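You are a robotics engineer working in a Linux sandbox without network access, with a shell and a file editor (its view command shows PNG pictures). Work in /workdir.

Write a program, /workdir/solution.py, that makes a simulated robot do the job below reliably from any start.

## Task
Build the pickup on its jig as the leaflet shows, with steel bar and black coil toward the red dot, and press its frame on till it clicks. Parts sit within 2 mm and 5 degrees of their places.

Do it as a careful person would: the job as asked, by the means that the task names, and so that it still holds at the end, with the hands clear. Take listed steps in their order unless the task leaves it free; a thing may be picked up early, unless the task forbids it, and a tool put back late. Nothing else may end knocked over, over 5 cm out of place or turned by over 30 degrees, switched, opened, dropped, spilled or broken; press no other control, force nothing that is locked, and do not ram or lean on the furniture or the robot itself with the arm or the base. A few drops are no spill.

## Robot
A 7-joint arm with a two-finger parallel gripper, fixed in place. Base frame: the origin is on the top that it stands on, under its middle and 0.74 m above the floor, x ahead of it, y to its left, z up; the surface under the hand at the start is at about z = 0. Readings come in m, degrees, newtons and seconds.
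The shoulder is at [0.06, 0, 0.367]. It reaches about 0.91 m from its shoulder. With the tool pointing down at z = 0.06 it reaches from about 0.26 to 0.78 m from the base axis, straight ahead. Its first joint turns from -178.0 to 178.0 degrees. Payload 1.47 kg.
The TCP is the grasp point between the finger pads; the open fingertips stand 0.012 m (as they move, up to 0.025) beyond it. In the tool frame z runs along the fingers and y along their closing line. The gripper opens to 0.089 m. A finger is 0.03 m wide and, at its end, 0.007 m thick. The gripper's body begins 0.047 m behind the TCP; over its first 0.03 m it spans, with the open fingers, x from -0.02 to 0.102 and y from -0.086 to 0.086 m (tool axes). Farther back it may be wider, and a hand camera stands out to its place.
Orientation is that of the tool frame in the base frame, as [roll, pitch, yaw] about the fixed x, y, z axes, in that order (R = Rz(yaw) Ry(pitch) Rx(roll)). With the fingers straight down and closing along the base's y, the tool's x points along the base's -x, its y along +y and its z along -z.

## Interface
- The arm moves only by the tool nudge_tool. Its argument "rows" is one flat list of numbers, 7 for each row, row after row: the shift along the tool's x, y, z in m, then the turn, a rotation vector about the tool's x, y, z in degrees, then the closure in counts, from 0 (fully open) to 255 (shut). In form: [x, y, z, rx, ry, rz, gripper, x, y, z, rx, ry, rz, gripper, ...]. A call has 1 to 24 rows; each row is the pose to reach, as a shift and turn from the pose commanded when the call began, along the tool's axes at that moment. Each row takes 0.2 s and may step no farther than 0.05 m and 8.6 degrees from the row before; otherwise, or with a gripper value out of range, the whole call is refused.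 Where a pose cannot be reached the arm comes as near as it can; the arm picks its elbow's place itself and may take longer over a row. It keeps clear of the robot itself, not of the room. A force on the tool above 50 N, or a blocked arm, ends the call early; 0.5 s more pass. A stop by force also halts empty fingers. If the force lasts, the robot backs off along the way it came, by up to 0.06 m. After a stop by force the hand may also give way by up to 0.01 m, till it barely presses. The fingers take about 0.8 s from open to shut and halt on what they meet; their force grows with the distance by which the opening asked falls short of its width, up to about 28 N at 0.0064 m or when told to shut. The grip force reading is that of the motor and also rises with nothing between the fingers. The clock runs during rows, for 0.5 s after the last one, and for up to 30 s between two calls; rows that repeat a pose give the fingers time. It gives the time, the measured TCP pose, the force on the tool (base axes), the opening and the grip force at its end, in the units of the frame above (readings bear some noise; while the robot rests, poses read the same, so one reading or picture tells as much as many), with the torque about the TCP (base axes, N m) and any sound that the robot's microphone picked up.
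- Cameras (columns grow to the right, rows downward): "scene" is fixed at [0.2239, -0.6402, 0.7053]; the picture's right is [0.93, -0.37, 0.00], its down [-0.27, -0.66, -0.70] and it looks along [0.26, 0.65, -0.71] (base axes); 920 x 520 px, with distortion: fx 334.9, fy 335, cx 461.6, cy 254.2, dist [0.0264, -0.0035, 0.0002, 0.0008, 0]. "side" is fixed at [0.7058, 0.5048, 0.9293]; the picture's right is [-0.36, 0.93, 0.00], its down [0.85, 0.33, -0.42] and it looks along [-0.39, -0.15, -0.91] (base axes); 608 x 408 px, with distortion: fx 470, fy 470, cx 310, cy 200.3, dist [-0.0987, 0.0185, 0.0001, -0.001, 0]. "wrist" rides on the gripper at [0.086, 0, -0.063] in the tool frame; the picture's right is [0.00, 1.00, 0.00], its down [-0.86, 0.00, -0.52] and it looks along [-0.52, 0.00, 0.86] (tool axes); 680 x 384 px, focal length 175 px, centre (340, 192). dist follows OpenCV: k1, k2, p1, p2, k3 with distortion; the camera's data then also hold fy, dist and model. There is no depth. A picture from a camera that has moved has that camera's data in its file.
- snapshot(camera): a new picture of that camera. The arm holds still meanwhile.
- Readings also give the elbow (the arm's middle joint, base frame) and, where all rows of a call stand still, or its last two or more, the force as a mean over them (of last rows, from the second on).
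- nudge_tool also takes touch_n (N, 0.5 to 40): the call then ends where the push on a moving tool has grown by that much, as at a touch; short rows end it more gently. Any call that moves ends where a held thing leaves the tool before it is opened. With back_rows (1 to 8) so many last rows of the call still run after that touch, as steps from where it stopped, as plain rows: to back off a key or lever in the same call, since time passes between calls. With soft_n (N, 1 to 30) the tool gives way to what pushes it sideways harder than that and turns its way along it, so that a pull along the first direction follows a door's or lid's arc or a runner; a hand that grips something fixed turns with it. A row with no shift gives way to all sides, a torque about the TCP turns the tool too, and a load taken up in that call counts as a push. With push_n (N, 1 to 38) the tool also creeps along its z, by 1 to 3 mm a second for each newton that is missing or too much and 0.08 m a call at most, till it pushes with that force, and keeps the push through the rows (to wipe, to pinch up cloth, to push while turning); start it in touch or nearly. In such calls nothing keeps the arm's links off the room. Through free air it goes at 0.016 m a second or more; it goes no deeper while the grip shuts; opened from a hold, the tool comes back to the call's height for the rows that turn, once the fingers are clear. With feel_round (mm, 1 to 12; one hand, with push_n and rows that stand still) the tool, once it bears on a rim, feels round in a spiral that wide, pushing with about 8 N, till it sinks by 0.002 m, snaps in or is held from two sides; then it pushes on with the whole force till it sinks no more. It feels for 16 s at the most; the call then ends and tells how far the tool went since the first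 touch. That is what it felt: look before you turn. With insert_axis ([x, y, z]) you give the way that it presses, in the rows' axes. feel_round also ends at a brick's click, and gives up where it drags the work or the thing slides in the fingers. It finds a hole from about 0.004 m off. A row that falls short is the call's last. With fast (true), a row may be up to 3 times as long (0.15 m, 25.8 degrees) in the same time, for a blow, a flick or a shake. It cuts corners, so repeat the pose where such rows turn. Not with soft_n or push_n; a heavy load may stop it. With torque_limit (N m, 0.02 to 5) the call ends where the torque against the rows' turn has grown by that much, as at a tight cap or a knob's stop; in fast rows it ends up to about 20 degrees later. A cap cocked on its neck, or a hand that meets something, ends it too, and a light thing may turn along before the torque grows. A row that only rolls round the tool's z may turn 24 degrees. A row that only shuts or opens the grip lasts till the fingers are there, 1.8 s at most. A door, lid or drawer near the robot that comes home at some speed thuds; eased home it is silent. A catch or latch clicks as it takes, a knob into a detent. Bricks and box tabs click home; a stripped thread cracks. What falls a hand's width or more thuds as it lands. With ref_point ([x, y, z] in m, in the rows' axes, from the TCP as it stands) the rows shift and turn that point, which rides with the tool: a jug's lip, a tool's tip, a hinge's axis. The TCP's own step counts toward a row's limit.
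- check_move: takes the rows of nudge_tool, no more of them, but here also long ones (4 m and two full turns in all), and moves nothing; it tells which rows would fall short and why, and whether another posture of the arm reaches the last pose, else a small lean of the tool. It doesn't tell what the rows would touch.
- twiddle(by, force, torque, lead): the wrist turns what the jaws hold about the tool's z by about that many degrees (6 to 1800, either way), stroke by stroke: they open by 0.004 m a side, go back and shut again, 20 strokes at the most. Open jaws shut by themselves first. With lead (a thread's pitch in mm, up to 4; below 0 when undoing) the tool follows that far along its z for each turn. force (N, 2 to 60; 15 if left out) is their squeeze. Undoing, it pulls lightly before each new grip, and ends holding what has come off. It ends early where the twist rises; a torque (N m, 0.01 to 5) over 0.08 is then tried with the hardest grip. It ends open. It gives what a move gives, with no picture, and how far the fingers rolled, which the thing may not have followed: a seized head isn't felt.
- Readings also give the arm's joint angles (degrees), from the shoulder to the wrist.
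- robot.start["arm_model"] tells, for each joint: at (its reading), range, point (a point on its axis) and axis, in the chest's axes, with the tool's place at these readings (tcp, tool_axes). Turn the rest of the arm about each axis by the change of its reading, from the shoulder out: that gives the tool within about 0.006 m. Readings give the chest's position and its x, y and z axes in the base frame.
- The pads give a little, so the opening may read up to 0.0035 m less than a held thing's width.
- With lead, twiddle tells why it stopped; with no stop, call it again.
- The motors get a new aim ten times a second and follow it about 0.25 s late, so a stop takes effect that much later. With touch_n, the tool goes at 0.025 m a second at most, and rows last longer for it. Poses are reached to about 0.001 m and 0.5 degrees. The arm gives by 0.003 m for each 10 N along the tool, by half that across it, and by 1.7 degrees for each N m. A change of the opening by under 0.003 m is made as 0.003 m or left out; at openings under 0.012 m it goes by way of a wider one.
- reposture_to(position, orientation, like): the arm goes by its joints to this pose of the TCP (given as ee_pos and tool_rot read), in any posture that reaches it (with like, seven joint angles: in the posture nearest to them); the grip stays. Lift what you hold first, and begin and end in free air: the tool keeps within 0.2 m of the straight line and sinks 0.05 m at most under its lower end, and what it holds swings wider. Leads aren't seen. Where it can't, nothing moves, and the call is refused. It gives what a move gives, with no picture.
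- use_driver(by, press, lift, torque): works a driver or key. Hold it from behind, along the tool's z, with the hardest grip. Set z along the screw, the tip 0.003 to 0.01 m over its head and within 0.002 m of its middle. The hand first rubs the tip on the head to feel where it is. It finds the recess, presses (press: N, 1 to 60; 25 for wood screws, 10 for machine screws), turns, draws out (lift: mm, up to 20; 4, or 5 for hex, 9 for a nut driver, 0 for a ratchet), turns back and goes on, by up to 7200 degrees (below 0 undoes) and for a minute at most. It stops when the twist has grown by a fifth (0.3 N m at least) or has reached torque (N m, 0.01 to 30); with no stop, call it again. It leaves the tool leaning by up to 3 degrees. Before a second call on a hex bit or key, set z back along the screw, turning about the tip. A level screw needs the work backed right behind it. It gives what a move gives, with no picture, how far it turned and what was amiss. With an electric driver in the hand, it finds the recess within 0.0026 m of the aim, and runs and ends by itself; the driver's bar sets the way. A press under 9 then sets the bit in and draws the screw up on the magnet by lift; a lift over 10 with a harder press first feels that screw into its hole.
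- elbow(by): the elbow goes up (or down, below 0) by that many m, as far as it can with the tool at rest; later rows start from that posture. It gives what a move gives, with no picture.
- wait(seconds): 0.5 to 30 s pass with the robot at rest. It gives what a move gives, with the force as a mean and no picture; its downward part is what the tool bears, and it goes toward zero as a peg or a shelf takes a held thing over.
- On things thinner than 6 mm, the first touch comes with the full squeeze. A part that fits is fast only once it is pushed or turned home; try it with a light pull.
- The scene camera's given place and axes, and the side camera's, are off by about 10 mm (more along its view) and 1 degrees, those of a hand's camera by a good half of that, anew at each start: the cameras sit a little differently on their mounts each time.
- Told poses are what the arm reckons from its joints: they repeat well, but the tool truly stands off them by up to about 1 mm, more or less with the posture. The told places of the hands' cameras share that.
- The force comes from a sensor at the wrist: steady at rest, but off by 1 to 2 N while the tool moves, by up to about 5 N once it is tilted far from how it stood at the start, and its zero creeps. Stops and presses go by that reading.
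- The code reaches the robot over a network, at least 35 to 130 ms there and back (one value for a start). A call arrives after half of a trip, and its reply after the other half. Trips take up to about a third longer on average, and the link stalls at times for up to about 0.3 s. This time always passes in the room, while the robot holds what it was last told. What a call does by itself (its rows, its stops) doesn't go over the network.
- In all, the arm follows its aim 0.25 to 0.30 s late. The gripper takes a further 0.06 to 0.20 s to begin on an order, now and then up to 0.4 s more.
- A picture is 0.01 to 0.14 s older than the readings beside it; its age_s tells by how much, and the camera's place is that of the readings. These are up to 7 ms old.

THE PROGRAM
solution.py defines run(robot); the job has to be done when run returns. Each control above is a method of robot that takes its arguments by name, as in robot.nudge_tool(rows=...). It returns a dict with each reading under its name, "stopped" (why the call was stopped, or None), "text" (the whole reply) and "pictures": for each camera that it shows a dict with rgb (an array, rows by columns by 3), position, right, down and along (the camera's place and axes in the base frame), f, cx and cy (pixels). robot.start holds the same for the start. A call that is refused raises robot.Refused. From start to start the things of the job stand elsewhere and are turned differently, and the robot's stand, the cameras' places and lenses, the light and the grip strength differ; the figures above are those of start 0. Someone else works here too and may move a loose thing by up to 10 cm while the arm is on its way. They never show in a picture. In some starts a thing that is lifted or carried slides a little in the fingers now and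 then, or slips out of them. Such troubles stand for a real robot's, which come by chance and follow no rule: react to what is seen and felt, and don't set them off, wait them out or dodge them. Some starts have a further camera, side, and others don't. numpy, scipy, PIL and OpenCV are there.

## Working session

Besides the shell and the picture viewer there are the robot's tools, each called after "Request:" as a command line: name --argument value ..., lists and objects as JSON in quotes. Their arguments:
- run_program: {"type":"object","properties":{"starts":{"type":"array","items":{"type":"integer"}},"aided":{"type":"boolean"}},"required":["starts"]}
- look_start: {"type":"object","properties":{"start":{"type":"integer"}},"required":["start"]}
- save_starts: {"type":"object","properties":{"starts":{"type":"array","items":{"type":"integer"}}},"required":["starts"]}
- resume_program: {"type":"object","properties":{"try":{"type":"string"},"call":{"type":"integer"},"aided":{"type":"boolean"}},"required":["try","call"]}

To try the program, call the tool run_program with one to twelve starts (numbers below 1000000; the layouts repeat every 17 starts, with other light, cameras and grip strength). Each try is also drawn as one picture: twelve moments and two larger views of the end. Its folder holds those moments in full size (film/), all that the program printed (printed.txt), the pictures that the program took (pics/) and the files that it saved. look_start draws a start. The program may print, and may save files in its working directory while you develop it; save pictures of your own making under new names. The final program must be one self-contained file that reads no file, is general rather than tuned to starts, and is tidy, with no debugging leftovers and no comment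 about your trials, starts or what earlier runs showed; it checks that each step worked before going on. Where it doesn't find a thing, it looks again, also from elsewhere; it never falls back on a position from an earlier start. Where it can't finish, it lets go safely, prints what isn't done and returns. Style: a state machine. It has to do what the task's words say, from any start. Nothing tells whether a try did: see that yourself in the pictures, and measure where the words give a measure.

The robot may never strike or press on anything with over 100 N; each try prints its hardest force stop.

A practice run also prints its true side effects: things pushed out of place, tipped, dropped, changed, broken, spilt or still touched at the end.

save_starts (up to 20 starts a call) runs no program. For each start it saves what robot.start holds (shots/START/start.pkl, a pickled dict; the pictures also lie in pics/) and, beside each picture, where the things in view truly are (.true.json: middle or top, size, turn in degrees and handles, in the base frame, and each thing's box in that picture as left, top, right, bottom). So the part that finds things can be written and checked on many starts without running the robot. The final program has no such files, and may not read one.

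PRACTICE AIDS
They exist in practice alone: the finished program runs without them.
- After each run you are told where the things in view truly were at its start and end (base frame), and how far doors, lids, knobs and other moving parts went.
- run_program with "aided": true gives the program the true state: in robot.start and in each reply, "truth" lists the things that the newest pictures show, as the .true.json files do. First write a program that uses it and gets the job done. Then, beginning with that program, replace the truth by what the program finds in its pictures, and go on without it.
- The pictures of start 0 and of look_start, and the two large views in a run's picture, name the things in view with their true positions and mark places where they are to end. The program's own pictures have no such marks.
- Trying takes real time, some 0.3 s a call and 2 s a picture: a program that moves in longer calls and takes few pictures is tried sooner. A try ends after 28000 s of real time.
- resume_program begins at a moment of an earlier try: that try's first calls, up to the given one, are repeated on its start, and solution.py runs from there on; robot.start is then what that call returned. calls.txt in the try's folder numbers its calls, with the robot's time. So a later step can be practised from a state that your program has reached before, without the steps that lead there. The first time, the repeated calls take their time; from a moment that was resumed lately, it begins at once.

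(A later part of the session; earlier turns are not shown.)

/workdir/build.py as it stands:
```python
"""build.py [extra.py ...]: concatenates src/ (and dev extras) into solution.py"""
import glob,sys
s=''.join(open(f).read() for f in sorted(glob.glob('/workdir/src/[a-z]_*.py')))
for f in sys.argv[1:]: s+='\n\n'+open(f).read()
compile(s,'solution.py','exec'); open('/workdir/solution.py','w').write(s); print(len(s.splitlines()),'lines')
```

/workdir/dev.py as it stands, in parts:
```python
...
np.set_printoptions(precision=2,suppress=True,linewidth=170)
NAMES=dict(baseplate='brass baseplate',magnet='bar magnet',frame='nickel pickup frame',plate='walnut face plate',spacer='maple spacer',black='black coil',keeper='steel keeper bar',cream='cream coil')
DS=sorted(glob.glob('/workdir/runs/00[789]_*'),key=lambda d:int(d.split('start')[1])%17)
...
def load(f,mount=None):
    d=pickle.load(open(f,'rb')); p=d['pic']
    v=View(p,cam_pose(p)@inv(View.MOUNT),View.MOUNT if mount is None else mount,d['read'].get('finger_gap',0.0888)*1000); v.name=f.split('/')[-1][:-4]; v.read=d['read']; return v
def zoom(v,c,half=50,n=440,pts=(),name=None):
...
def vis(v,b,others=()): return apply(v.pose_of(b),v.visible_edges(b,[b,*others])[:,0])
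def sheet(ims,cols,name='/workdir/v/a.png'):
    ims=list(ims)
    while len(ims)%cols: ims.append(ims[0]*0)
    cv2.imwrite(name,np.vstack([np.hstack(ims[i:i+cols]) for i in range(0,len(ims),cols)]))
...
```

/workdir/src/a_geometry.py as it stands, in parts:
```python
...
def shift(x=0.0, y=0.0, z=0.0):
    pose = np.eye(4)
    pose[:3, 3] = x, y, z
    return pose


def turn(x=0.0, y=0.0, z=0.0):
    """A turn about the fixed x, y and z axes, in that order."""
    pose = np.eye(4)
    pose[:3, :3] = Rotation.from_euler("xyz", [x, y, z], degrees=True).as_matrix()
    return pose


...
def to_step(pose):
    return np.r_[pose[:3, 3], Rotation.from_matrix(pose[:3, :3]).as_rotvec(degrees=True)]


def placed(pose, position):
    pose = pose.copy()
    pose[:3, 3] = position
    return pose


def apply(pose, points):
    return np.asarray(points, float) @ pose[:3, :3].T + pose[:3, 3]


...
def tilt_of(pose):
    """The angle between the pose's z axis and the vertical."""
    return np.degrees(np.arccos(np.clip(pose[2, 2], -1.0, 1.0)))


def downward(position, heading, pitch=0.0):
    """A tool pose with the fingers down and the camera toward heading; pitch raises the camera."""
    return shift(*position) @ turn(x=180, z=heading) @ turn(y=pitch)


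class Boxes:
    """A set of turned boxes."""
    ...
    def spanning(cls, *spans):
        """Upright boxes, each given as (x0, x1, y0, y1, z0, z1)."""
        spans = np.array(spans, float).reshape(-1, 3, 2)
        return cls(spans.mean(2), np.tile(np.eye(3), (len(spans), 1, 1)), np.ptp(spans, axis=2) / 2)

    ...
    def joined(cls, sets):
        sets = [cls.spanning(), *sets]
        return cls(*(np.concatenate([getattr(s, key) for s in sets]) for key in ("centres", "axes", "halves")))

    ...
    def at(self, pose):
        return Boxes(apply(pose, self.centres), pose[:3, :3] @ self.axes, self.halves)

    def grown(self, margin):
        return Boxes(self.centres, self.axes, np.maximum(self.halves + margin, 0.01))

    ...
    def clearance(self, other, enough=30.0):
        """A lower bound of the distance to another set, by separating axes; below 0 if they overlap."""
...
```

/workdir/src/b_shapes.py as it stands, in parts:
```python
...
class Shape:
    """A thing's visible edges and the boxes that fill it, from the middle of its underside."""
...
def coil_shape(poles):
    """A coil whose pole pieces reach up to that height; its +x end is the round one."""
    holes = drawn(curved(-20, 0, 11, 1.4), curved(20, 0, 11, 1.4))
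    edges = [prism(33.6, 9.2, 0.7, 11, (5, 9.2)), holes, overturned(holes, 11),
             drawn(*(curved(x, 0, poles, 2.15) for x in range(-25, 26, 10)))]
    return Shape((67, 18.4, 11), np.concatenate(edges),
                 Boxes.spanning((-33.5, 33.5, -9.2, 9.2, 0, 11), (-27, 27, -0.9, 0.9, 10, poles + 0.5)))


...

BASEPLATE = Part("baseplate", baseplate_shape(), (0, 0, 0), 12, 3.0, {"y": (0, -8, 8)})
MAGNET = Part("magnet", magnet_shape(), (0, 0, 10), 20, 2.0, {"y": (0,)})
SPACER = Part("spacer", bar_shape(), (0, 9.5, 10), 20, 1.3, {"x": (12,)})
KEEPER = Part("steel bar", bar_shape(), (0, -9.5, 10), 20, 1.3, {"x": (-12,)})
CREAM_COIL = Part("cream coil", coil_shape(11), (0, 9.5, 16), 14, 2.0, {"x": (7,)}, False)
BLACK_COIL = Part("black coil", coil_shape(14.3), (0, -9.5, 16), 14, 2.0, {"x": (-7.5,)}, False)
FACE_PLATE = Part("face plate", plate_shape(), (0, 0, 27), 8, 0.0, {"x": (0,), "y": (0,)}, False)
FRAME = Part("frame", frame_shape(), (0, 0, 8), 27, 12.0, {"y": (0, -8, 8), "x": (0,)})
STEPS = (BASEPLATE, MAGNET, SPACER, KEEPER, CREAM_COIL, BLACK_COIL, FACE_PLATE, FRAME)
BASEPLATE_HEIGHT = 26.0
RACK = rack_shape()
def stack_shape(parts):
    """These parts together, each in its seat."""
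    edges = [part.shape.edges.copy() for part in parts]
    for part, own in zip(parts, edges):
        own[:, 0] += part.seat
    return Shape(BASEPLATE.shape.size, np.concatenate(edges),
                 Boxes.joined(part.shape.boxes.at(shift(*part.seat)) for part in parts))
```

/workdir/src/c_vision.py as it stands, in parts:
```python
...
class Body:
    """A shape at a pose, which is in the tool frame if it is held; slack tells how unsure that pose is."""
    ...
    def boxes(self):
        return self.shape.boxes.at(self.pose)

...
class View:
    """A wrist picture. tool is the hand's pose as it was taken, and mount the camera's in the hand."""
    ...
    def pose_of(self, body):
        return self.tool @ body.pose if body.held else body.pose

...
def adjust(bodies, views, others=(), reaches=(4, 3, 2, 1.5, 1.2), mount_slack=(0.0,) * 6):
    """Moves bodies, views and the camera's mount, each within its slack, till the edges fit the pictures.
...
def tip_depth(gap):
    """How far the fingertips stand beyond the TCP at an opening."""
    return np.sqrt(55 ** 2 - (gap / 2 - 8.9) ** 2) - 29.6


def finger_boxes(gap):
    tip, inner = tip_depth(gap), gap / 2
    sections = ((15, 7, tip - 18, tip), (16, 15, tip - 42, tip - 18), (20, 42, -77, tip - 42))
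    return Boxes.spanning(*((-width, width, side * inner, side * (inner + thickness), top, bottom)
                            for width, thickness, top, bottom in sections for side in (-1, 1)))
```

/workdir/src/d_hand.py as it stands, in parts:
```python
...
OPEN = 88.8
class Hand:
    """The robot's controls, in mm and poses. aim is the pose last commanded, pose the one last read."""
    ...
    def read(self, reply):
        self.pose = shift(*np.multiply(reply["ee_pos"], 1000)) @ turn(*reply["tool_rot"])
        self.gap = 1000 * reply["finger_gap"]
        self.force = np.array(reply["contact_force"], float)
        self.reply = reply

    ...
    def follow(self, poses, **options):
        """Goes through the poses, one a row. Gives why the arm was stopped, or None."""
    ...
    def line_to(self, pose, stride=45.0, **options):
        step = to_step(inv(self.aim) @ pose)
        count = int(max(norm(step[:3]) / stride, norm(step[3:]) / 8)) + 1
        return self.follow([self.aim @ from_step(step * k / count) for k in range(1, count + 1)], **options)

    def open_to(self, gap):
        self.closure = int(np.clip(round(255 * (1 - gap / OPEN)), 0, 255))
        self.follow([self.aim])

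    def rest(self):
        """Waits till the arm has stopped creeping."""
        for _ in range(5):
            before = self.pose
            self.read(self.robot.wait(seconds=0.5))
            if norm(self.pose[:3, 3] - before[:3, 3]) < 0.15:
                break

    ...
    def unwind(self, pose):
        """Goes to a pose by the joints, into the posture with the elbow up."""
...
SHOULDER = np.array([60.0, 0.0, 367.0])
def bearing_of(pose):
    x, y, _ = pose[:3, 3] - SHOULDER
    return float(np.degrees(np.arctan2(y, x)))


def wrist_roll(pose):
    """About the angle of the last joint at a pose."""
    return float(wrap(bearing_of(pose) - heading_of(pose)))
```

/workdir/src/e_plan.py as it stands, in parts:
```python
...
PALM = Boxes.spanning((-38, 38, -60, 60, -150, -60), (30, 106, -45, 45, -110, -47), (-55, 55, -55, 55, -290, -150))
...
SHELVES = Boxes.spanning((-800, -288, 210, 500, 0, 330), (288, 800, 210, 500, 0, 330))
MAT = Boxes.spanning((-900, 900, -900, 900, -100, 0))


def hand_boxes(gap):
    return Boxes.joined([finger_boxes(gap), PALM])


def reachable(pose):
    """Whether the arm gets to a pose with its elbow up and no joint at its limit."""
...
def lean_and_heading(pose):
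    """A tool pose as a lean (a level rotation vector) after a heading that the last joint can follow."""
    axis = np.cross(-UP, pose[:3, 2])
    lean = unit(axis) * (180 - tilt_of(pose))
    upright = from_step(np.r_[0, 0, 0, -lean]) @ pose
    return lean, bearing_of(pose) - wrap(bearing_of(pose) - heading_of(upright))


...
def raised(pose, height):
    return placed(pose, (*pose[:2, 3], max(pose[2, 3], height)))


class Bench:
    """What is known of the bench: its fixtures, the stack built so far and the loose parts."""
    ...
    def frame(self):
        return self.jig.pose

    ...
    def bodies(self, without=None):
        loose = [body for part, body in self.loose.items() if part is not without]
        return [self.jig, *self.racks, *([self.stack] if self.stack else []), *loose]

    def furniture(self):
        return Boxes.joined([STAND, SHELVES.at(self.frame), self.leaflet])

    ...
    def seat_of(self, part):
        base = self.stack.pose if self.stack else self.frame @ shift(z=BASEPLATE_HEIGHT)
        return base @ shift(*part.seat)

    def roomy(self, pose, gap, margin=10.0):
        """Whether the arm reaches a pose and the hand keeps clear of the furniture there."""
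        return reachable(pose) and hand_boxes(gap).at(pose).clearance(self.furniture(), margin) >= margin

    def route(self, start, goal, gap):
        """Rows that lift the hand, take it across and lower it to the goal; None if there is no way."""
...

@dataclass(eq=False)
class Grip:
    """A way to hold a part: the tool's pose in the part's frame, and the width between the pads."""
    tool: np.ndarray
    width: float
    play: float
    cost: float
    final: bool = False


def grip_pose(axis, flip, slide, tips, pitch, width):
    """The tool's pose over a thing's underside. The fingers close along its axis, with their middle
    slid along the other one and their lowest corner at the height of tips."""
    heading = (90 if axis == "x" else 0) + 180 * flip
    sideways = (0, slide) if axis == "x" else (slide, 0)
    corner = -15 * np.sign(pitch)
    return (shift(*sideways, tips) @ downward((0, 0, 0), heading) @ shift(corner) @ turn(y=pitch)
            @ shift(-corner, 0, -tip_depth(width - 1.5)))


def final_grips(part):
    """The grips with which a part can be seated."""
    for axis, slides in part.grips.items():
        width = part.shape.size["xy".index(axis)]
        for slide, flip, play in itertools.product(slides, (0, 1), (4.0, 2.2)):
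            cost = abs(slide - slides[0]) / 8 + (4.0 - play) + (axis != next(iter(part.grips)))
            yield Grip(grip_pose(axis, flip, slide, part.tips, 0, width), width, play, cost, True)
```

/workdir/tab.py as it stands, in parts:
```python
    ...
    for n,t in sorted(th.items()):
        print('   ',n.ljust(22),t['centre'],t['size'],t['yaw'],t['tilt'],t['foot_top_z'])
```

View /workdir/v/a.png

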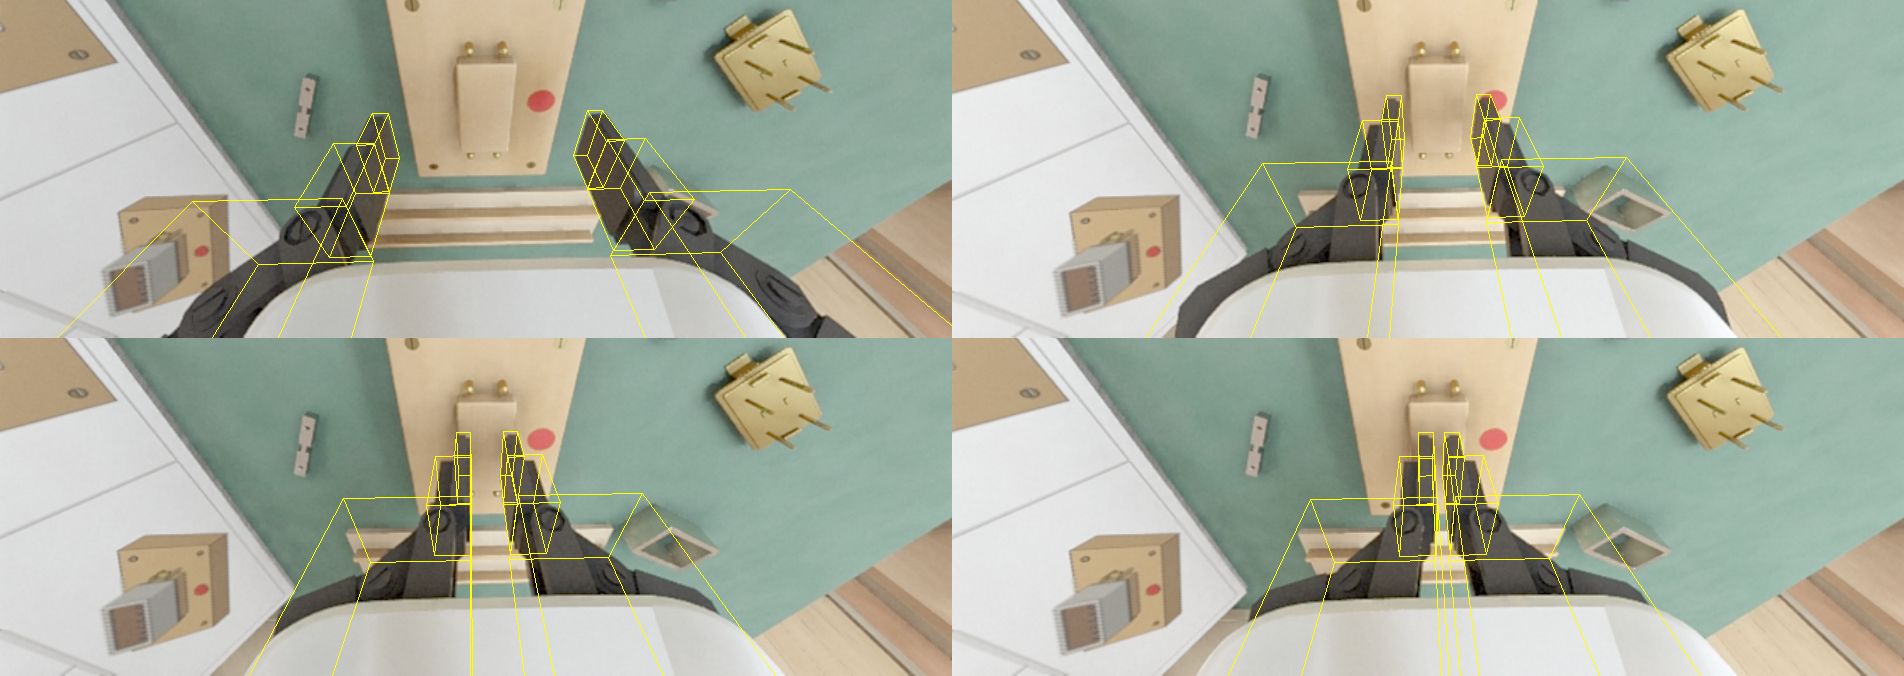

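```bash
cd /workdir; python3 - <<'E'
s=open('/workdir/src/e_plan.py').read()
s=s[:s.index('@dataclass(eq=False)\nclass Grip')]+'''@dataclass(eq=False)
class Grip:
    """A way to hold a part: the tool's pose in the part's frame, the width between the pads, and
    the play that each finger has before it closes."""
    tool: np.ndarray
    width: float
    play: float
    cost: float

    @property
    def opening(self):
        return min(OPEN, self.width + 2 * self.play)


@dataclass(eq=False)
class Transfer:
    """How a part is taken, and its pose where it is set down; that is None if it goes to its seat."""
    part: Part
    grip: Grip
    spot: np.ndarray = None


def grip_pose(axis, flip, slide, tips, pitch, width):
    """The tool's pose over a thing's underside. The fingers close along its axis, with their middle
    slid along the other one and their lowest corner at the height of tips."""
    heading = (90 if axis == "x" else 0) + 180 * flip
    sideways = (0, slide) if axis == "x" else (slide, 0)
    corner = -15 * np.sign(pitch)
    return (shift(*sideways, tips) @ downward((0, 0, 0), heading) @ shift(corner) @ turn(y=pitch)
            @ shift(-corner, 0, -tip_depth(width - 1.5)))


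def roll_of(pose):
    """How a part lies: upright (0), on a side (90 or -90) or on its top (180)."""
    return 90 * round(np.degrees(np.arctan2(pose[2, 1], pose[2, 2])) / 90)


def footing(part, roll):
    """The middle of the face that a part lies on, as a pose in its frame, and its size as it lies."""
    corners = apply(turn(x=roll), part.shape.boxes.corners().reshape(-1, 3))
    low, high = corners.min(0), corners.max(0)
    size = part.shape.size if roll % 180 == 0 else high - low
    return turn(x=-roll) @ shift(0, (low[1] + high[1]) / 2, low[2]), size


def seating_grips(part):
    for rank, (axis, slides) in enumerate(part.grips.items()):
        width = part.shape.size["xy".index(axis)]
        for slide, flip, play in itertools.product(slides, (0, 1), (4.0, 2.2)):
            cost = rank + abs(slide - slides[0]) / 8 - play
            yield Grip(grip_pose(axis, flip, slide, part.tips, 0, width), width, play, cost)


def any_grips(part, roll):
    """All grips whose pads get enough of the part's sides or ends."""
    foot, (length, breadth, height) = footing(part, roll)
    bottom, top = (6.0, 8.5) if part is BASEPLATE else (0.0, height)
    for axis, width, half in (("y", breadth, length / 2), ("x", length, 3.75)):
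        across, up = np.meshgrid(np.linspace(-half, half, 21), np.linspace(bottom, top, 9))
        face = np.c_[across.ravel() * (axis == "y"), across.ravel() * (axis == "x"), up.ravel()]
        slides = (0, -8, 8, -16, 16, -24, 24, -30, 30) if axis == "y" else (0, -5, 5, -9, 9, -12, 12)
        depths = {max(1.3, bottom - 3), max(1.3, (bottom + top) / 2 - 1), max(1.3, top - 4)}
        for flip, slide, tips, pitch in itertools.product((0, 1), slides, depths, (0, -12, 12, -24, 24)):
            tool = grip_pose(axis, flip, slide, tips, pitch, width)
            x, _, z = apply(inv(tool), face).T
            area = np.mean((np.abs(x) < 15) & (z < tip_depth(width))) * 2 * half * (top - bottom)
            if area > 20:
                cost = abs(slide) / 15 + abs(pitch) / 15 + 60 / area + (axis == "x")
                yield from (Grip(foot @ tool, width, play, cost - play / 2) for play in (4.5, 2.2))


def can_take(bench, part, pose, grip):
    """Whether the open hand gets down to a grip, and closes, without touching anything else."""
    tool = pose @ grip.tool
    around = Boxes.joined([bench.clutter(without=part), MAT.at(bench.frame)])
    if not reachable(tool) or finger_boxes(grip.width).at(tool).clearance(around, 1) < 0.6:
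        return False
    around = Boxes.joined([around, part.shape.boxes.at(pose)])
    way_in = [backed_off(pose, grip, distance) for distance in (0, 8, 20, HOVER)]
    return all(hand_boxes(grip.opening).at(step).clearance(around, 1) >= 0.9 and bench.roomy(step, grip.opening, 6)
               for step in way_in)


def backed_off(pose, grip, distance):
    """The tool's pose at some distance over its grip on a part."""
    return shift(*distance * (pose @ turn(x=-roll_of(pose)))[:3, 2]) @ pose @ grip.tool


def free_spots(bench, part):
    """Places on the open mat in front of the jig, the most convenient first."""
    clutter = Boxes.joined([bench.clutter(without=part), bench.furniture()])
    spots = []
    for x, y in itertools.product(range(-150, 301, 25), range(-260, -109, 25)):
        spot = bench.frame @ shift(x, y)
        room = Boxes.spanning((-35, 35, -35, 35, 0, 30)).at(spot).clearance(clutter, 45)
        stretch = abs(norm((spot[:3, 3] - SHOULDER)[:2]) - 450)
        if room > 15:
            spots.append((np.hypot(x, y) + max(0, stretch - 50) * 3 - 6 * room, spot))
    return [spot for _, spot in sorted(spots, key=lambda entry: entry[0])[:4]]


def set_down_pose(bench, part, grip, roll, spots):
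    """A pose just over the mat at which a part, held so and rolled so, can be let go; None if there is none."""
    held = Boxes.joined([part.shape.boxes, finger_boxes(grip.width).at(grip.tool).grown(0.6)])
    for spot, yaw in itertools.product(spots, (0, 180, 45, -135, -45, 135, 90, -90)):
        level = spot @ turn(z=yaw)
        pose = level @ shift(z=-held.at(turn(x=roll)).corners()[..., 2].min()) @ turn(x=roll)
        tool = pose @ grip.tool
        around = Boxes.joined([bench.clutter(without=part), MAT.at(bench.frame)])
        if (abs(wrist_roll(tool)) < (120 if tilt_of(tool) > 150 else 50) and PALM.at(tool).clearance(around) > 8
                and bench.roomy(tool, OPEN) and bench.roomy(raised(tool, 105), OPEN)):
            return pose
    return None


def plan_seating(bench, part):
    """A transfer straight to the seat, if the part lies level and such a grip is free."""
    body = bench.loose[part]
    if tilt_of(inv(bench.frame) @ body.pose) > 4:
        return None
    twins = [body.pose, body.pose @ turn(z=180)][:1 + part.reversible]
    seat = bench.seat_of(part)
    options = [(grip.cost + (abs(wrist_roll(pose @ grip.tool)) + abs(wrist_roll(seat @ grip.tool))) / 400, pose, grip)
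               for pose in twins for grip in seating_grips(part) if bench.roomy(seat @ grip.tool, grip.opening)]
    for _, pose, grip in sorted(options, key=lambda option: option[0]):
        if can_take(bench, part, pose, grip):
            body.pose = pose
            return Transfer(part, grip)
    return None


def plan_righting(bench, part, spots):
    """A transfer that takes a fallen part by its ends and rolls it past the point where it tips onto the next face."""
    pose = bench.loose[part].pose
    roll = roll_of(pose)
    _, (length, breadth, height) = footing(part, roll)
    angle = max(52.0, np.degrees(np.arctan2(breadth, height)) + 14)
    options = []
    for grip, way in itertools.product(any_grips(part, roll), (-np.sign(roll),) if abs(roll) == 90 else (-1, 1)):
        rolled = turn(x=roll + way * angle)
        drop = (part.shape.boxes.at(rolled).corners()[..., 2].min()
                - finger_boxes(length).at(rolled @ grip.tool).corners()[..., 2].min())
        if grip.width == length and drop < 9 and tilt_of(rolled @ grip.tool) > 120:
            options.append((grip.cost + max(drop, 0), roll + way * angle, grip))
    for _, new_roll, grip in sorted(options, key=lambda option: option[0]):
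        if can_take(bench, part, pose, grip):
            spot = set_down_pose(bench, part, grip, new_roll, spots)
            if spot is not None:
                return Transfer(part, grip, spot)
    return None


def plan_moving(bench, part, spots):
    """A transfer that lays a part level on the open mat."""
    pose = bench.loose[part].pose
    roll = roll_of(pose)
    for grip in sorted(any_grips(part, roll), key=lambda grip: grip.cost + (180 - tilt_of(pose @ grip.tool)) / 30):
        if can_take(bench, part, pose, grip):
            spot = set_down_pose(bench, part, grip, roll, spots)
            if spot is not None:
                return Transfer(part, grip, spot)
    return None


def plan_transfer(bench, part):
    spots = free_spots(bench, part)
    direct = plan_righting(bench, part, spots) if roll_of(bench.loose[part].pose) else plan_seating(bench, part)
    return direct or plan_moving(bench, part, spots)


def viewpoints(bench, target, earlier, start, gap):
    """Poses for a close look at a point, best first: near it, and from a side not yet seen."""
    options = []
    for heading, back, pitch in itertools.product(range(0, 360, 20), (25, 60, 95), (0, 18)):
        facing = downward((0, 0, 0), heading, pitch)
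        eye = target + back * turn(z=heading)[:3, 0]
        pose = placed(facing, (*(eye - apply(facing, View.MOUNT[:3, 3]))[:2], max(82, target[2] + 55)))
        camera = apply(pose, View.MOUNT[:3, 3])
        novelty = min([norm((camera - view.camera[:3, 3])[:2]) for view in earlier] + [100])
        swing = abs(lean_and_heading(pose)[1] - lean_and_heading(start)[1])
        options.append((0.6 * abs(back - 35) + 0.5 * pitch + 0.12 * swing - novelty, pose))
    return (pose for _, pose in sorted(options, key=lambda option: option[0]) if bench.roomy(pose, gap))
'''
s=s.replace("MAT = Boxes.spanning((-900, 900, -900, 900, -100, 0))\n","MAT = Boxes.spanning((-900, 900, -900, 900, -100, 0))\nHOVER = 36.0\n")
open('/workdir/src/e_plan.py','w').write(s)
E
cat > exp/mech.py <<'E'
import pickle
np.set_printoptions(precision=2,suppress=True,linewidth=170)
TN={BASEPLATE:'brass baseplate',MAGNET:'bar magnet',FRAME:'nickel pickup frame',FACE_PLATE:'walnut face plate',SPACER:'maple spacer',BLACK_COIL:'black coil',KEEPER:'steel keeper bar',CREAM_COIL:'cream coil'}
def p6(T): return np.r_[T[:3,3],Rotation.from_matrix(T[:3,:3]).as_euler('xyz',degrees=True)]
N=[0]
def look(h,tag):
    v=h.look(); N[0]+=1; v.name=f'{N[0]:03d}_{tag}'; return v
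def dump(v,*bodies):
    pickle.dump(dict(rgb=v.rgb,told=v.told,tool=v.tool,mount=v.mount,gap=v.gap,f=v.focal,c=v.middle,bodies=[(b.shape.edges,b.shape.boxes.__dict__,b.shape.size,b.pose,b.held) for b in bodies]),open(v.name.replace(' ','')+'.pkl','wb'))
def run(robot):
    h=Hand(robot); h.line_to(raised(h.aim,370)); h.unwind(downward((380,0,420),0,25))
    r=robot.snapshot(camera='wrist'); T={t['name']:t for t in robot.start['truth']+r['truth']}
    tp=T['walnut face plate']; J=shift(*np.multiply(tp['centre'][:2],1000))@turn(z=tp['yaw'])@shift(-170,90)
    L=T['leaflet']; leaf=Boxes.spanning((-215,215,0,60,0,300)).at(shift(*np.multiply(L['centre'][:2],1000))@turn(z=L['yaw'])@shift(0,-97)@turn(x=-27))
    b=Bench(J,leaf)
    def go(p,gap=None):
        rows=b.route(h.aim,p,h.gap); assert rows is not None; s=h.follow(rows); assert not s,s
    b.jig.slack=(10,10,0,0,0,3); V=[look(h,'out')]; ms=(6,6,6,.7,.7,.7)
    for k,(hd,off,z) in enumerate([(0,30,200),(100,50,130),(20,30,85),(-100,50,85)]):
        hd+=bearing_of(J); go(downward(J[:3,3]+(off-86)*turn(z=hd)[:3,0]+[0,0,z],hd)); V.append(look(h,'cal'))
        print(adjust([b.jig],V,reaches=(8,6,4,3,2,1.5,1.2),mount_slack=ms),end=''); h.mount=V[0].mount
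    print(h.mount[:3,3]-View.MOUNT[:3,3]); b.jig.slack=(0,)*6
    h.open_to(30); p=b.frame@downward((52,0,30+tip_depth(30)),0); p=b.frame@downward((56,0,30+tip_depth(30)),0); go(p)
    s=h.line_to(shift(z=-14)@p,stride=1,touch_n=2); h.rest(); print('touch',s,h.pose[2,3]-tip_depth(h.gap)-20,h.force); h.line_to(raised(h.aim,105)); h.open_to(OPEN)
    for part in STEPS:
        t=T[TN[part]]; b.loose[part]=Body(part.shape,shift(t['centre'][0]*1000,t['centre'][1]*1000,t['foot_top_z'][0]*1000)@turn(z=t['yaw']),(3,3,1,2,2,3))
    def settle(goal):
        for _ in range(3):
            h.rest(); e=goal@inv(h.pose); d=goal[:3,3]-h.pose[:3,3]
            if norm(d[:2])<.25 and abs(to_step(e)[5])<.2: break
            h.follow([placed(e@h.aim,h.aim[:3,3]+d)])
    for part in STEPS:
      for rep in range(3):
        body=b.loose[part]; V=[]; body.slack=(3,3,1,2,2,3)
        for k in range(2):
            go(next(viewpoints(b,body.centre,V,h.aim,h.gap))); V.append(look(h,part.name))
        s=adjust([body],V,b.bodies(part)); print(part.name,s,p6(inv(b.frame)@body.pose))
        tr=plan_transfer(b,part); g=tr.grip
        h.open_to(g.opening); go(backed_off(body.pose,g,HOVER)); v=look(h,'hover'); V.append(v); body.slack=(1,1,.5,1,1,1)
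        s=adjust([body],V,b.bodies(part),reaches=(2,1.5,1.2)); dump(v,body); pose=v.told@inv(v.tool)@body.pose
        st=h.line_to(pose@g.tool,stride=5,touch_n=4); h.rest(); inhand=inv(h.pose)@pose; f0=h.force
        h.open_to(0); print('  grip',tr.spot is None,g.width,g.play,'stop',st,'gap',round(h.gap,1),'F',f0,h.force,'g',p6(g.tool),'exp',p6(inhand))
        h.line_to(shift(z=15)@h.aim,stride=5)
        if tr.spot is None: break
        tool=tr.spot@g.tool; go(shift(z=6)@tool); st=h.line_to(shift(z=-3)@tool,stride=1.5,touch_n=2); h.rest(); print('  down',st,h.pose[2,3]-tool[2,3],h.force)
        h.open_to(g.opening); body.pose=tr.spot; h.line_to(shift(z=30)@h.aim,stride=10); h.open_to(OPEN)
      held=Body(part.shape,inhand,(1,1,.5,1,1,1),True); del b.loose[part]
      go(shift(z=part.entry)@b.seat_of(part)@inv(held.pose))
      v=look(h,'align'); bodies=[held,b.jig]+([b.stack] if b.stack else [])
      s=adjust(bodies,[v],b.bodies()[1:],reaches=(3,2,1.5,1.2)); dump(v,*bodies)
      print('  held',s,to_step(inv(inhand)@held.pose),'view',to_step(inv(v.told)@v.tool))
      goal=v.told@inv(v.tool)@b.seat_of(part)@inv(held.pose)
      settle(shift(z=part.entry-1)@goal)
      st=h.line_to(shift(z=-part.entry-2)@h.aim,stride=1.5,touch_n=6); f=h.force; h.rest(); print('  insert',st,h.pose[:3,3]-goal[:3,3],f,h.force,h.reply['wrist_torque'])
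      h.open_to(g.width+6); h.line_to(shift(z=35)@h.aim,stride=10); h.open_to(OPEN); v=look(h,'seated')
      me=Body(part.shape,b.seat_of(part),(1,1,1,1,1,1)); s=adjust([me,b.jig],[v],b.bodies()[1:],reaches=(3,2,1.5,1.2)); dump(v,me)
      t={t['name']:t for t in h.reply['truth']}[TN[part]]
      print('  seated',s,to_step(inv(b.seat_of(part))@me.pose),'truth',t['centre'],t['yaw'],t['tilt'],t['foot_top_z'])
      b.built.append(part); b.stack=Body(stack_shape(b.built),b.stack.pose if b.stack else me.pose,(.2,.2,.1,.1,.1,.2))
    h.open_to(31); p=b.stack.pose@downward((0,0,36+tip_depth(31)),0); go(p)
    st=h.line_to(shift(z=-8)@p,stride=1,touch_n=3); print('press touch',st,h.pose[2,3]-tip_depth(31),h.force)
    for f in (10,20,30,38):
        h.follow([h.aim]*5,push_n=f); h.aim=h.pose; print(f,h.pose[2,3]-tip_depth(31),h.force,[l for l in h.reply['text'].split('\n') if 'ound' in l or 'click' in l],[k for k in h.reply if 'ound' in k])
    h.line_to(raised(h.aim,105)); h.open_to(OPEN); dump(look(h,'end'))
E
python3 build.py exp/mech.py
```

```text
867 lines
```

Request:
run_program --starts '[3]' --aided true

```text
start 3: the program crashed; ended at 364 s after 271 calls; force stops 0; side effects: none; picture: runs/011_start3/film.png
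truly, at the start (base frame, m): brass baseplate middle [0.466, -0.089, 0.014], turned 49.0 degrees; bar magnet middle [0.538, -0.009, 0.003], turned 174.0 degrees; steel keeper bar middle [0.433, 0.223, 0.003], turned 154.0 degrees; maple spacer middle [0.675, -0.044, 0.003], turned -89.0 degrees; black coil middle [0.698, 0.05, 0.007], turned 139.0 degrees; cream coil middle [0.585, 0.243, 0.006], turned -19.0 degrees; walnut face plate middle [0.62, 0.007, 0.018], turned 0.0 degrees; nickel pickup frame middle [0.323, -0.078, 0.012], turned -122.0 degrees; leaflet middle [0.431, 0.4, 0.133], turned -2.0 degrees
truly, at the end (base frame, m): brass baseplate middle [0.45, 0.098, 0.039], turned 0.0 degrees; bar magnet middle [0.451, 0.098, 0.039], turned -179.0 degrees; steel keeper bar middle [0.451, 0.088, 0.039], turned 180.0 degrees; maple spacer middle [0.451, 0.107, 0.039], turned -179.0 degrees; black coil middle [0.527, -0.021, 0.007], turned 35.0 degrees; cream coil middle [0.451, 0.107, 0.047], turned 0.0 degrees; walnut face plate middle [0.62, 0.007, 0.018], turned 0.0 degrees; nickel pickup frame middle [0.323, -0.078, 0.012], turned -122.0 degrees; leaflet middle [0.431, 0.4, 0.133], turned -2.0 degrees
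0.05]
  insert stopped in row 15: the force on the tool changed by as much as was asked; the commanded pose now lies on the row's line, as far along as the tool got [0.27 0.18 0.2 ] [-0.6 -0.4  0.3] [-0.6 -0.5  0.3] [0.06, -0.05, 0.01]
  seated [0.79 0.94] [ 0.3   0.15  0.05 -0.29 -0.25 -0.32] truth [0.451, 0.088, 0.039] 180.0 0 [0.036, 0.042]
cream coil [0.98] [135.37 145.35   0.54  -0.96  -0.01 -18.96]
  grip False 18.4 4.5 stop None gap 18.1 F [-0.4 -0.3  0. ] [-0.3 -0.3  0.1] g [  0.    0.   32.4 180.    0.    0. ] exp [   1.3     0.2    32.9  -179.9    -0.11    0.28]
  down stopped in row 6: the force on the tool changed by as much as was asked; the commanded pose now lies on the row's line, as far along as the tool got 1.1018418822800982 [-0.3 -0.4  0.1]
cream coil [1.] [  26.54 -135.05    0.63   -0.29   -0.1     0.45]
  grip True 67 4.0 stop None gap 63.7 F [-0.2 -0.5  0.1] [-0.2 -0.4  0.1] g [ -0.     7.    21.96 180.     0.    90.  ] exp [  -7.21   -0.05   21.84 -179.83   -0.13   89.99]
  held [0.95 0.91 0.73] [ 0.24  0.31  0.25  0.72  0.26 -0.27] view [ 0.46 -0.19 -0.05  0.03 -0.04 -0.04]
  insert stopped in row 11: the force on the tool changed by as much as was asked; the commanded pose now lies on the row's line, as far along as the tool got [0.33 1.05 0.91] [-0.7 -0.4  1. ] [-0.4 -0.4  0.9] [0.08, 0.01, 0.02]
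  seated [0.82 0.95] [-0.06  0.31  0.44 -0.19  0.4   0.15] truth [0.451, 0.107, 0.047] 0.0 0 [0.042, 0.053]
black coil [0.91] [247.68 -48.51  -0.65  -0.12   0.51 139.23]
  grip False 18.4 4.5 stop None gap 18.1 F [-0.3 -0.5 -0.1] [-0.2 -0.5 -0.1] g [  0.    0.   29.9 180.    0.    0. ] exp [ -0.33  -0.09  28.31 179.66  -0.11   0.27]
Traceback (most recent call last):
  File "solution.py", line 848, in run
    tool=tr.spot@g.tool; go(shift(z=6)@tool); st=h.line_to(shift(z=-3)@tool,stride=1.5,touch_n=2); h.rest(); print('  down',st,h.pose[2,3]-tool[2,3],h.force)
                         ~~^^^^^^^^^^^^^^^^^
  File "solution.py", line 820, in go
    rows=b.route(h.aim,p,h.gap); assert rows is not None; s=h.follow(rows); assert not s,s
                                                                                   ^^^^^
AssertionError: stopped in row 18: the held thing left the tool; the commanded pose is now the measured one
```

```bash
cd /workdir; sed 's/: the force on the tool changed.*tool got//' runs/011_start3/printed.txt | head -50; cat >> dev.py <<'E'
def loadd(f):
    d=pickle.load(open(f,'rb')); v=View(dict(rgb=d['rgb'],f=d['f'],cx=d['c'][0],cy=d['c'][1]),d['told'],d['mount'],d['gap']); v.tool=d['tool']; v.name=f.split('/')[-1][:-4]
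    v.bodies=[Body(Shape(s,e,Boxes(**b)),p,held=h) for e,b,s,p,h in d['bodies']]; return v
def show(files,half=60,n=440,cols=4):
    ims=[]
    for f in files:
        v=loadd(f); c=apply(v.pose_of(v.bodies[0]),(0,0,3))
        ims.append(zoom(v,c,half,n,[vis(v,b,v.bodies) for b in v.bodies]))
    sheet(ims,cols)
E
python3 -c "
from dev import *
show(sorted(glob.glob('runs/011_start3/*align*pkl'))+sorted(glob.glob('runs/011_start3/*seated*pkl')),55,400,5)"
```

```text
[0.97][0.92][0.91][0.92][ 1.84 -7.23 -8.58]
touch stopped in row 13 0.267797957614782 [ 0.  -0.1  0.5]
baseplate [0.83] [  15.37 -186.73    0.29    1.42    0.13   49.18]
  grip True 42 4.0 stop None gap 42.1 F [-0.1  0.   0.1] [ 0.  -0.1  0.5] g [  0.     0.    27.22 180.     0.     0.  ] exp [   0.07    0.01   27.35 -179.66   -0.05    0.14]
  held [0.85 0.86] [-0.6  -0.46 -0.68 -1.02 -0.75 -0.12] view [ 0.16 -0.19 -0.09  0.01  0.01  0.03]
  insert stopped in row 8 [0.42 0.24 3.97] [-0.3 -0.2  0.5] [-0.2 -0.2  0.2] [0.03, 0.0, 0.01]
  seated [0.62 0.99] [ 0.42  0.26 -0.08 -0.12 -0.23  0.3 ] truth [0.45, 0.097, 0.039] 0.0 0 [0.025, 0.052]
magnet [0.96] [  87.48 -106.24    0.12   -2.78   -0.24  173.98]
  grip True 10 4.0 stop None gap 10.5 F [ 0.  -0.1  0. ] [ 0.1 -0.3  0. ] g [  0.    0.   27.2 180.    0.    0. ] exp [ -0.18  -0.61  27.5  179.82  -0.18   0.03]
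  held [0.9  0.97 0.82] [-0.18 -0.87  0.1   0.03  0.16  0.05] view [ 0.2  -0.21 -0.1  -0.01  0.04  0.01]
  insert stopped in row 15 [ 0.21  0.32 -0.08] [ 0.1 -0.1  0.2] [ 0.2 -0.2  0.2] [0.04, 0.02, 0.01]
  seated [0.92 0.96] [-0.3   0.57  0.52  0.09  0.95  0.25] truth [0.451, 0.098, 0.039] -179.0 0 [0.036, 0.042]
spacer [0.86] [ 224.12 -142.05    0.26   -2.3     0.03  -89.04]
  grip False 7.5 4.5 stop None gap 7.3 F [-0.2 -0.1  0.1] [-0.1 -0.1  0. ] g [  0.     0.    27.08 180.     0.     0.  ] exp [ -0.45  -0.94  27.75 179.89  -0.21   0.17]
  down stopped in row 5 1.0173708537843353 [ 0.  -0.1  0. ]
spacer [0.99] [  23.26 -135.68    0.32    0.23   -0.01    0.02]
  grip True 58 4.0 stop None gap 58.1 F [-0.1 -0.1 -0.1] [-0.1 -0.2  0.1] g [ -0.    12.    23.18 180.     0.    90.  ] exp [ -12.18   -0.08   23.59 -179.96    0.31   90.05]
  held [0.93 0.9  0.84] [ 0.4   0.16 -0.14  0.64 -0.05 -0.02] view [ 0.2  -0.16 -0.23  0.04  0.03 -0.01]
  insert stopped in row 15 [0.11 0.33 0.45] [-0.5 -0.1  1.3] [-0.4 -0.1  1.1] [0.03, 0.01, 0.01]
  seated [0.98 0.95] [ 0.19 -0.25 -0.16 -0.65  0.17  0.6 ] truth [0.451, 0.107, 0.039] -179.0 0 [0.036, 0.042]
steel bar [0.91] [-16.59 125.64  -0.25   1.71   0.22 154.19]
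  grip True 58 4.0 stop None gap 58.1 F [-0.3 -0.2  0. ] [-0.4 -0.3 -0.2] g [ -0.   -12.    23.18 180.     0.    90.  ] exp [ 12.67  -0.41  23.57 179.71   0.37  89.71]
  held [0.97 0.83 0.82] [ 0.55 -0.29 -0.02  0.86  0.46  0.03] view [ 0.61 -0.08 -0.25  0.03 -0.03 -0.05]
  insert stopped in row 15 [0.27 0.18 0.2 ] [-0.6 -0.4  0.3] [-0.6 -0.5  0.3] [0.06, -0.05, 0.01]
  seated [0.79 0.94] [ 0.3   0.15  0.05 -0.29 -0.25 -0.32] truth [0.451, 0.088, 0.039] 180.0 0 [0.036, 0.042]
cream coil [0.98] [135.37 145.35   0.54  -0.96  -0.01 -18.96]
  grip False 18.4 4.5 stop None gap 18.1 F [-0.4 -0.3  0. ] [-0.3 -0.3  0.1] g [  0.    0.   32.4 180.    0.    0. ] exp [   1.3     0.2    32.9  -179.9    -0.11    0.28]
  down stopped in row 6 1.1018418822800982 [-0.3 -0.4  0.1]
cream coil [1.] [  26.54 -135.05    0.63   -0.29   -0.1     0.45]
  grip True 67 4.0 stop None gap 63.7 F [-0.2 -0.5  0.1] [-0.2 -0.4  0.1] g [ -0.     7.    21.96 180.     0.    90.  ] exp [  -7.21   -0.05   21.84 -179.83   -0.13   89.99]
  held [0.95 0.91 0.73] [ 0.24  0.31  0.25  0.72  0.26 -0.27] view [ 0.46 -0.19 -0.05  0.03 -0.04 -0.04]
  insert stopped in row 11 [0.33 1.05 0.91] [-0.7 -0.4  1. ] [-0.4 -0.4  0.9] [0.08, 0.01, 0.02]
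  seated [0.82 0.95] [-0.06  0.31  0.44 -0.19  0.4   0.15] truth [0.451, 0.107, 0.047] 0.0 0 [0.042, 0.053]
black coil [0.91] [247.68 -48.51  -0.65  -0.12   0.51 139.23]
  grip False 18.4 4.5 stop None gap 18.1 F [-0.3 -0.5 -0.1] [-0.2 -0.5 -0.1] g [  0.    0.   29.9 180.    0.    0. ] exp [ -0.33  -0.09  28.31 179.66  -0.11   0.27]
Traceback (most recent call last):
  File "solution.py", line 848, in run
    tool=tr.spot@g.tool; go(shift(z=6)@tool); st=h.line_to(shift(z=-3)@tool,stride=1.5,touch_n=2); h.rest(); print('  down',st,h.pose[2,3]-tool[2,3],h.force)
                         ~~^^^^^^^^^^^^^^^^^
  File "solution.py", line 820, in go
    rows=b.route(h.aim,p,h.gap); assert rows is not None; s=h.follow(rows); assert not s,s
                                                                                   ^^^^^
AssertionError: stopped in row 18: the held thing left the tool; the commanded pose is now the measured one
```

View /workdir/v/a.png

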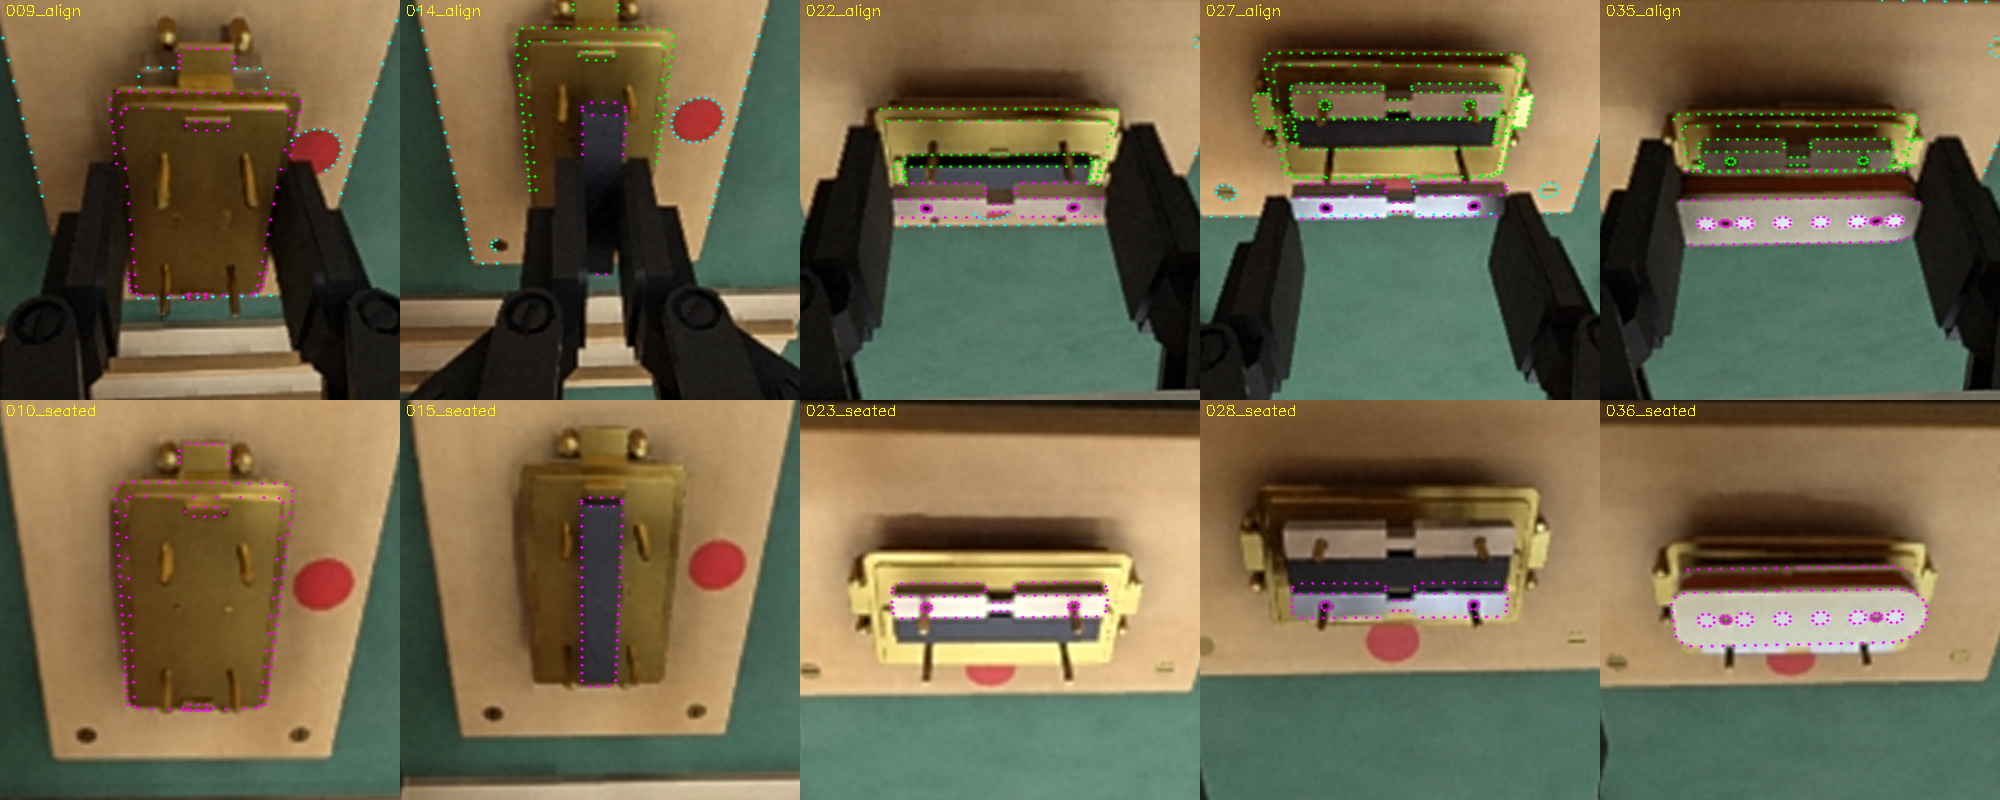

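```bash
cd /workdir
python3 - <<'E'
s=open('/workdir/src/b_shapes.py').read()
s=s.replace("BASEPLATE_HEIGHT = 26.0","BASEPLATE_HEIGHT = 25.5").replace(", 10), 20,",", 10.5), 20,").replace(", 16), 14,",", 16.5), 14,").replace("(0, 0, 27), 8","(0, 0, 27.5), 8").replace("(0, 0, 0), 12, 3.0","(0, 0, 0), 14, 3.0")
s=s.replace("Shape((67, 18.4, 11)","Shape((64, 18.4, 11)").replace("Boxes.spanning((-33.5, 33.5, -9.2","Boxes.spanning((-32.3, 32.3, -9.2")
open('/workdir/src/b_shapes.py','w').write(s)
s=open('/workdir/src/e_plan.py').read()
s=s.replace("tip_depth(width - 1.5)","tip_depth(width)")
open('/workdir/src/e_plan.py','w').write(s)
s=open('/workdir/exp/mech.py').read()
s=s.replace("s=h.follow(rows); assert not s,s","s=h.follow(rows)\n        if s: raise KeyError(s)")
a=s.index("    for part in STEPS:\n      for rep"); b=s.index("    h.open_to(31)")
body=s[a:b].split('\n',1)[1]
body=body.replace("st=h.line_to(shift(z=-part.entry-2)@h.aim,stride=1.5,touch_n=6); f=h.force; h.rest(); print('  insert',st,","st=h.line_to(shift(z=-part.entry-2)@h.aim,stride=1.5,touch_n=8,soft_n=1.5); f=h.force; tx=h.reply['text']; h.rest(); print('  insert',str(st)[:40],[l for l in tx.split('\\n') if 'ound' in l or 'click' in l],").replace("print('  down',st,","print('  down',str(st)[:20],")
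s=s[:a]+"    def step(part):\n"+body+'''    for part in STEPS:
        for k in range(3):
            try: step(part); break
            except KeyError as e:
                h.open_to(OPEN); h.line_to(raised(h.aim,160)); v=look(h,'lost'); dump(v)
                t={t['name']:t for t in h.reply['truth']}[TN[part]]; print('LOST',str(e)[:50],h.pose[:3,3],t)
                b.loose[part]=Body(part.shape,shift(t['centre'][0]*1000,t['centre'][1]*1000,t['foot_top_z'][0]*1000)@turn(z=t['yaw']),(3,3,1,2,2,3))
'''+s[b:]
open('/workdir/exp/mech.py','w').write(s)
E
python3 build.py exp/mech.py
```

```text
875 lines
```

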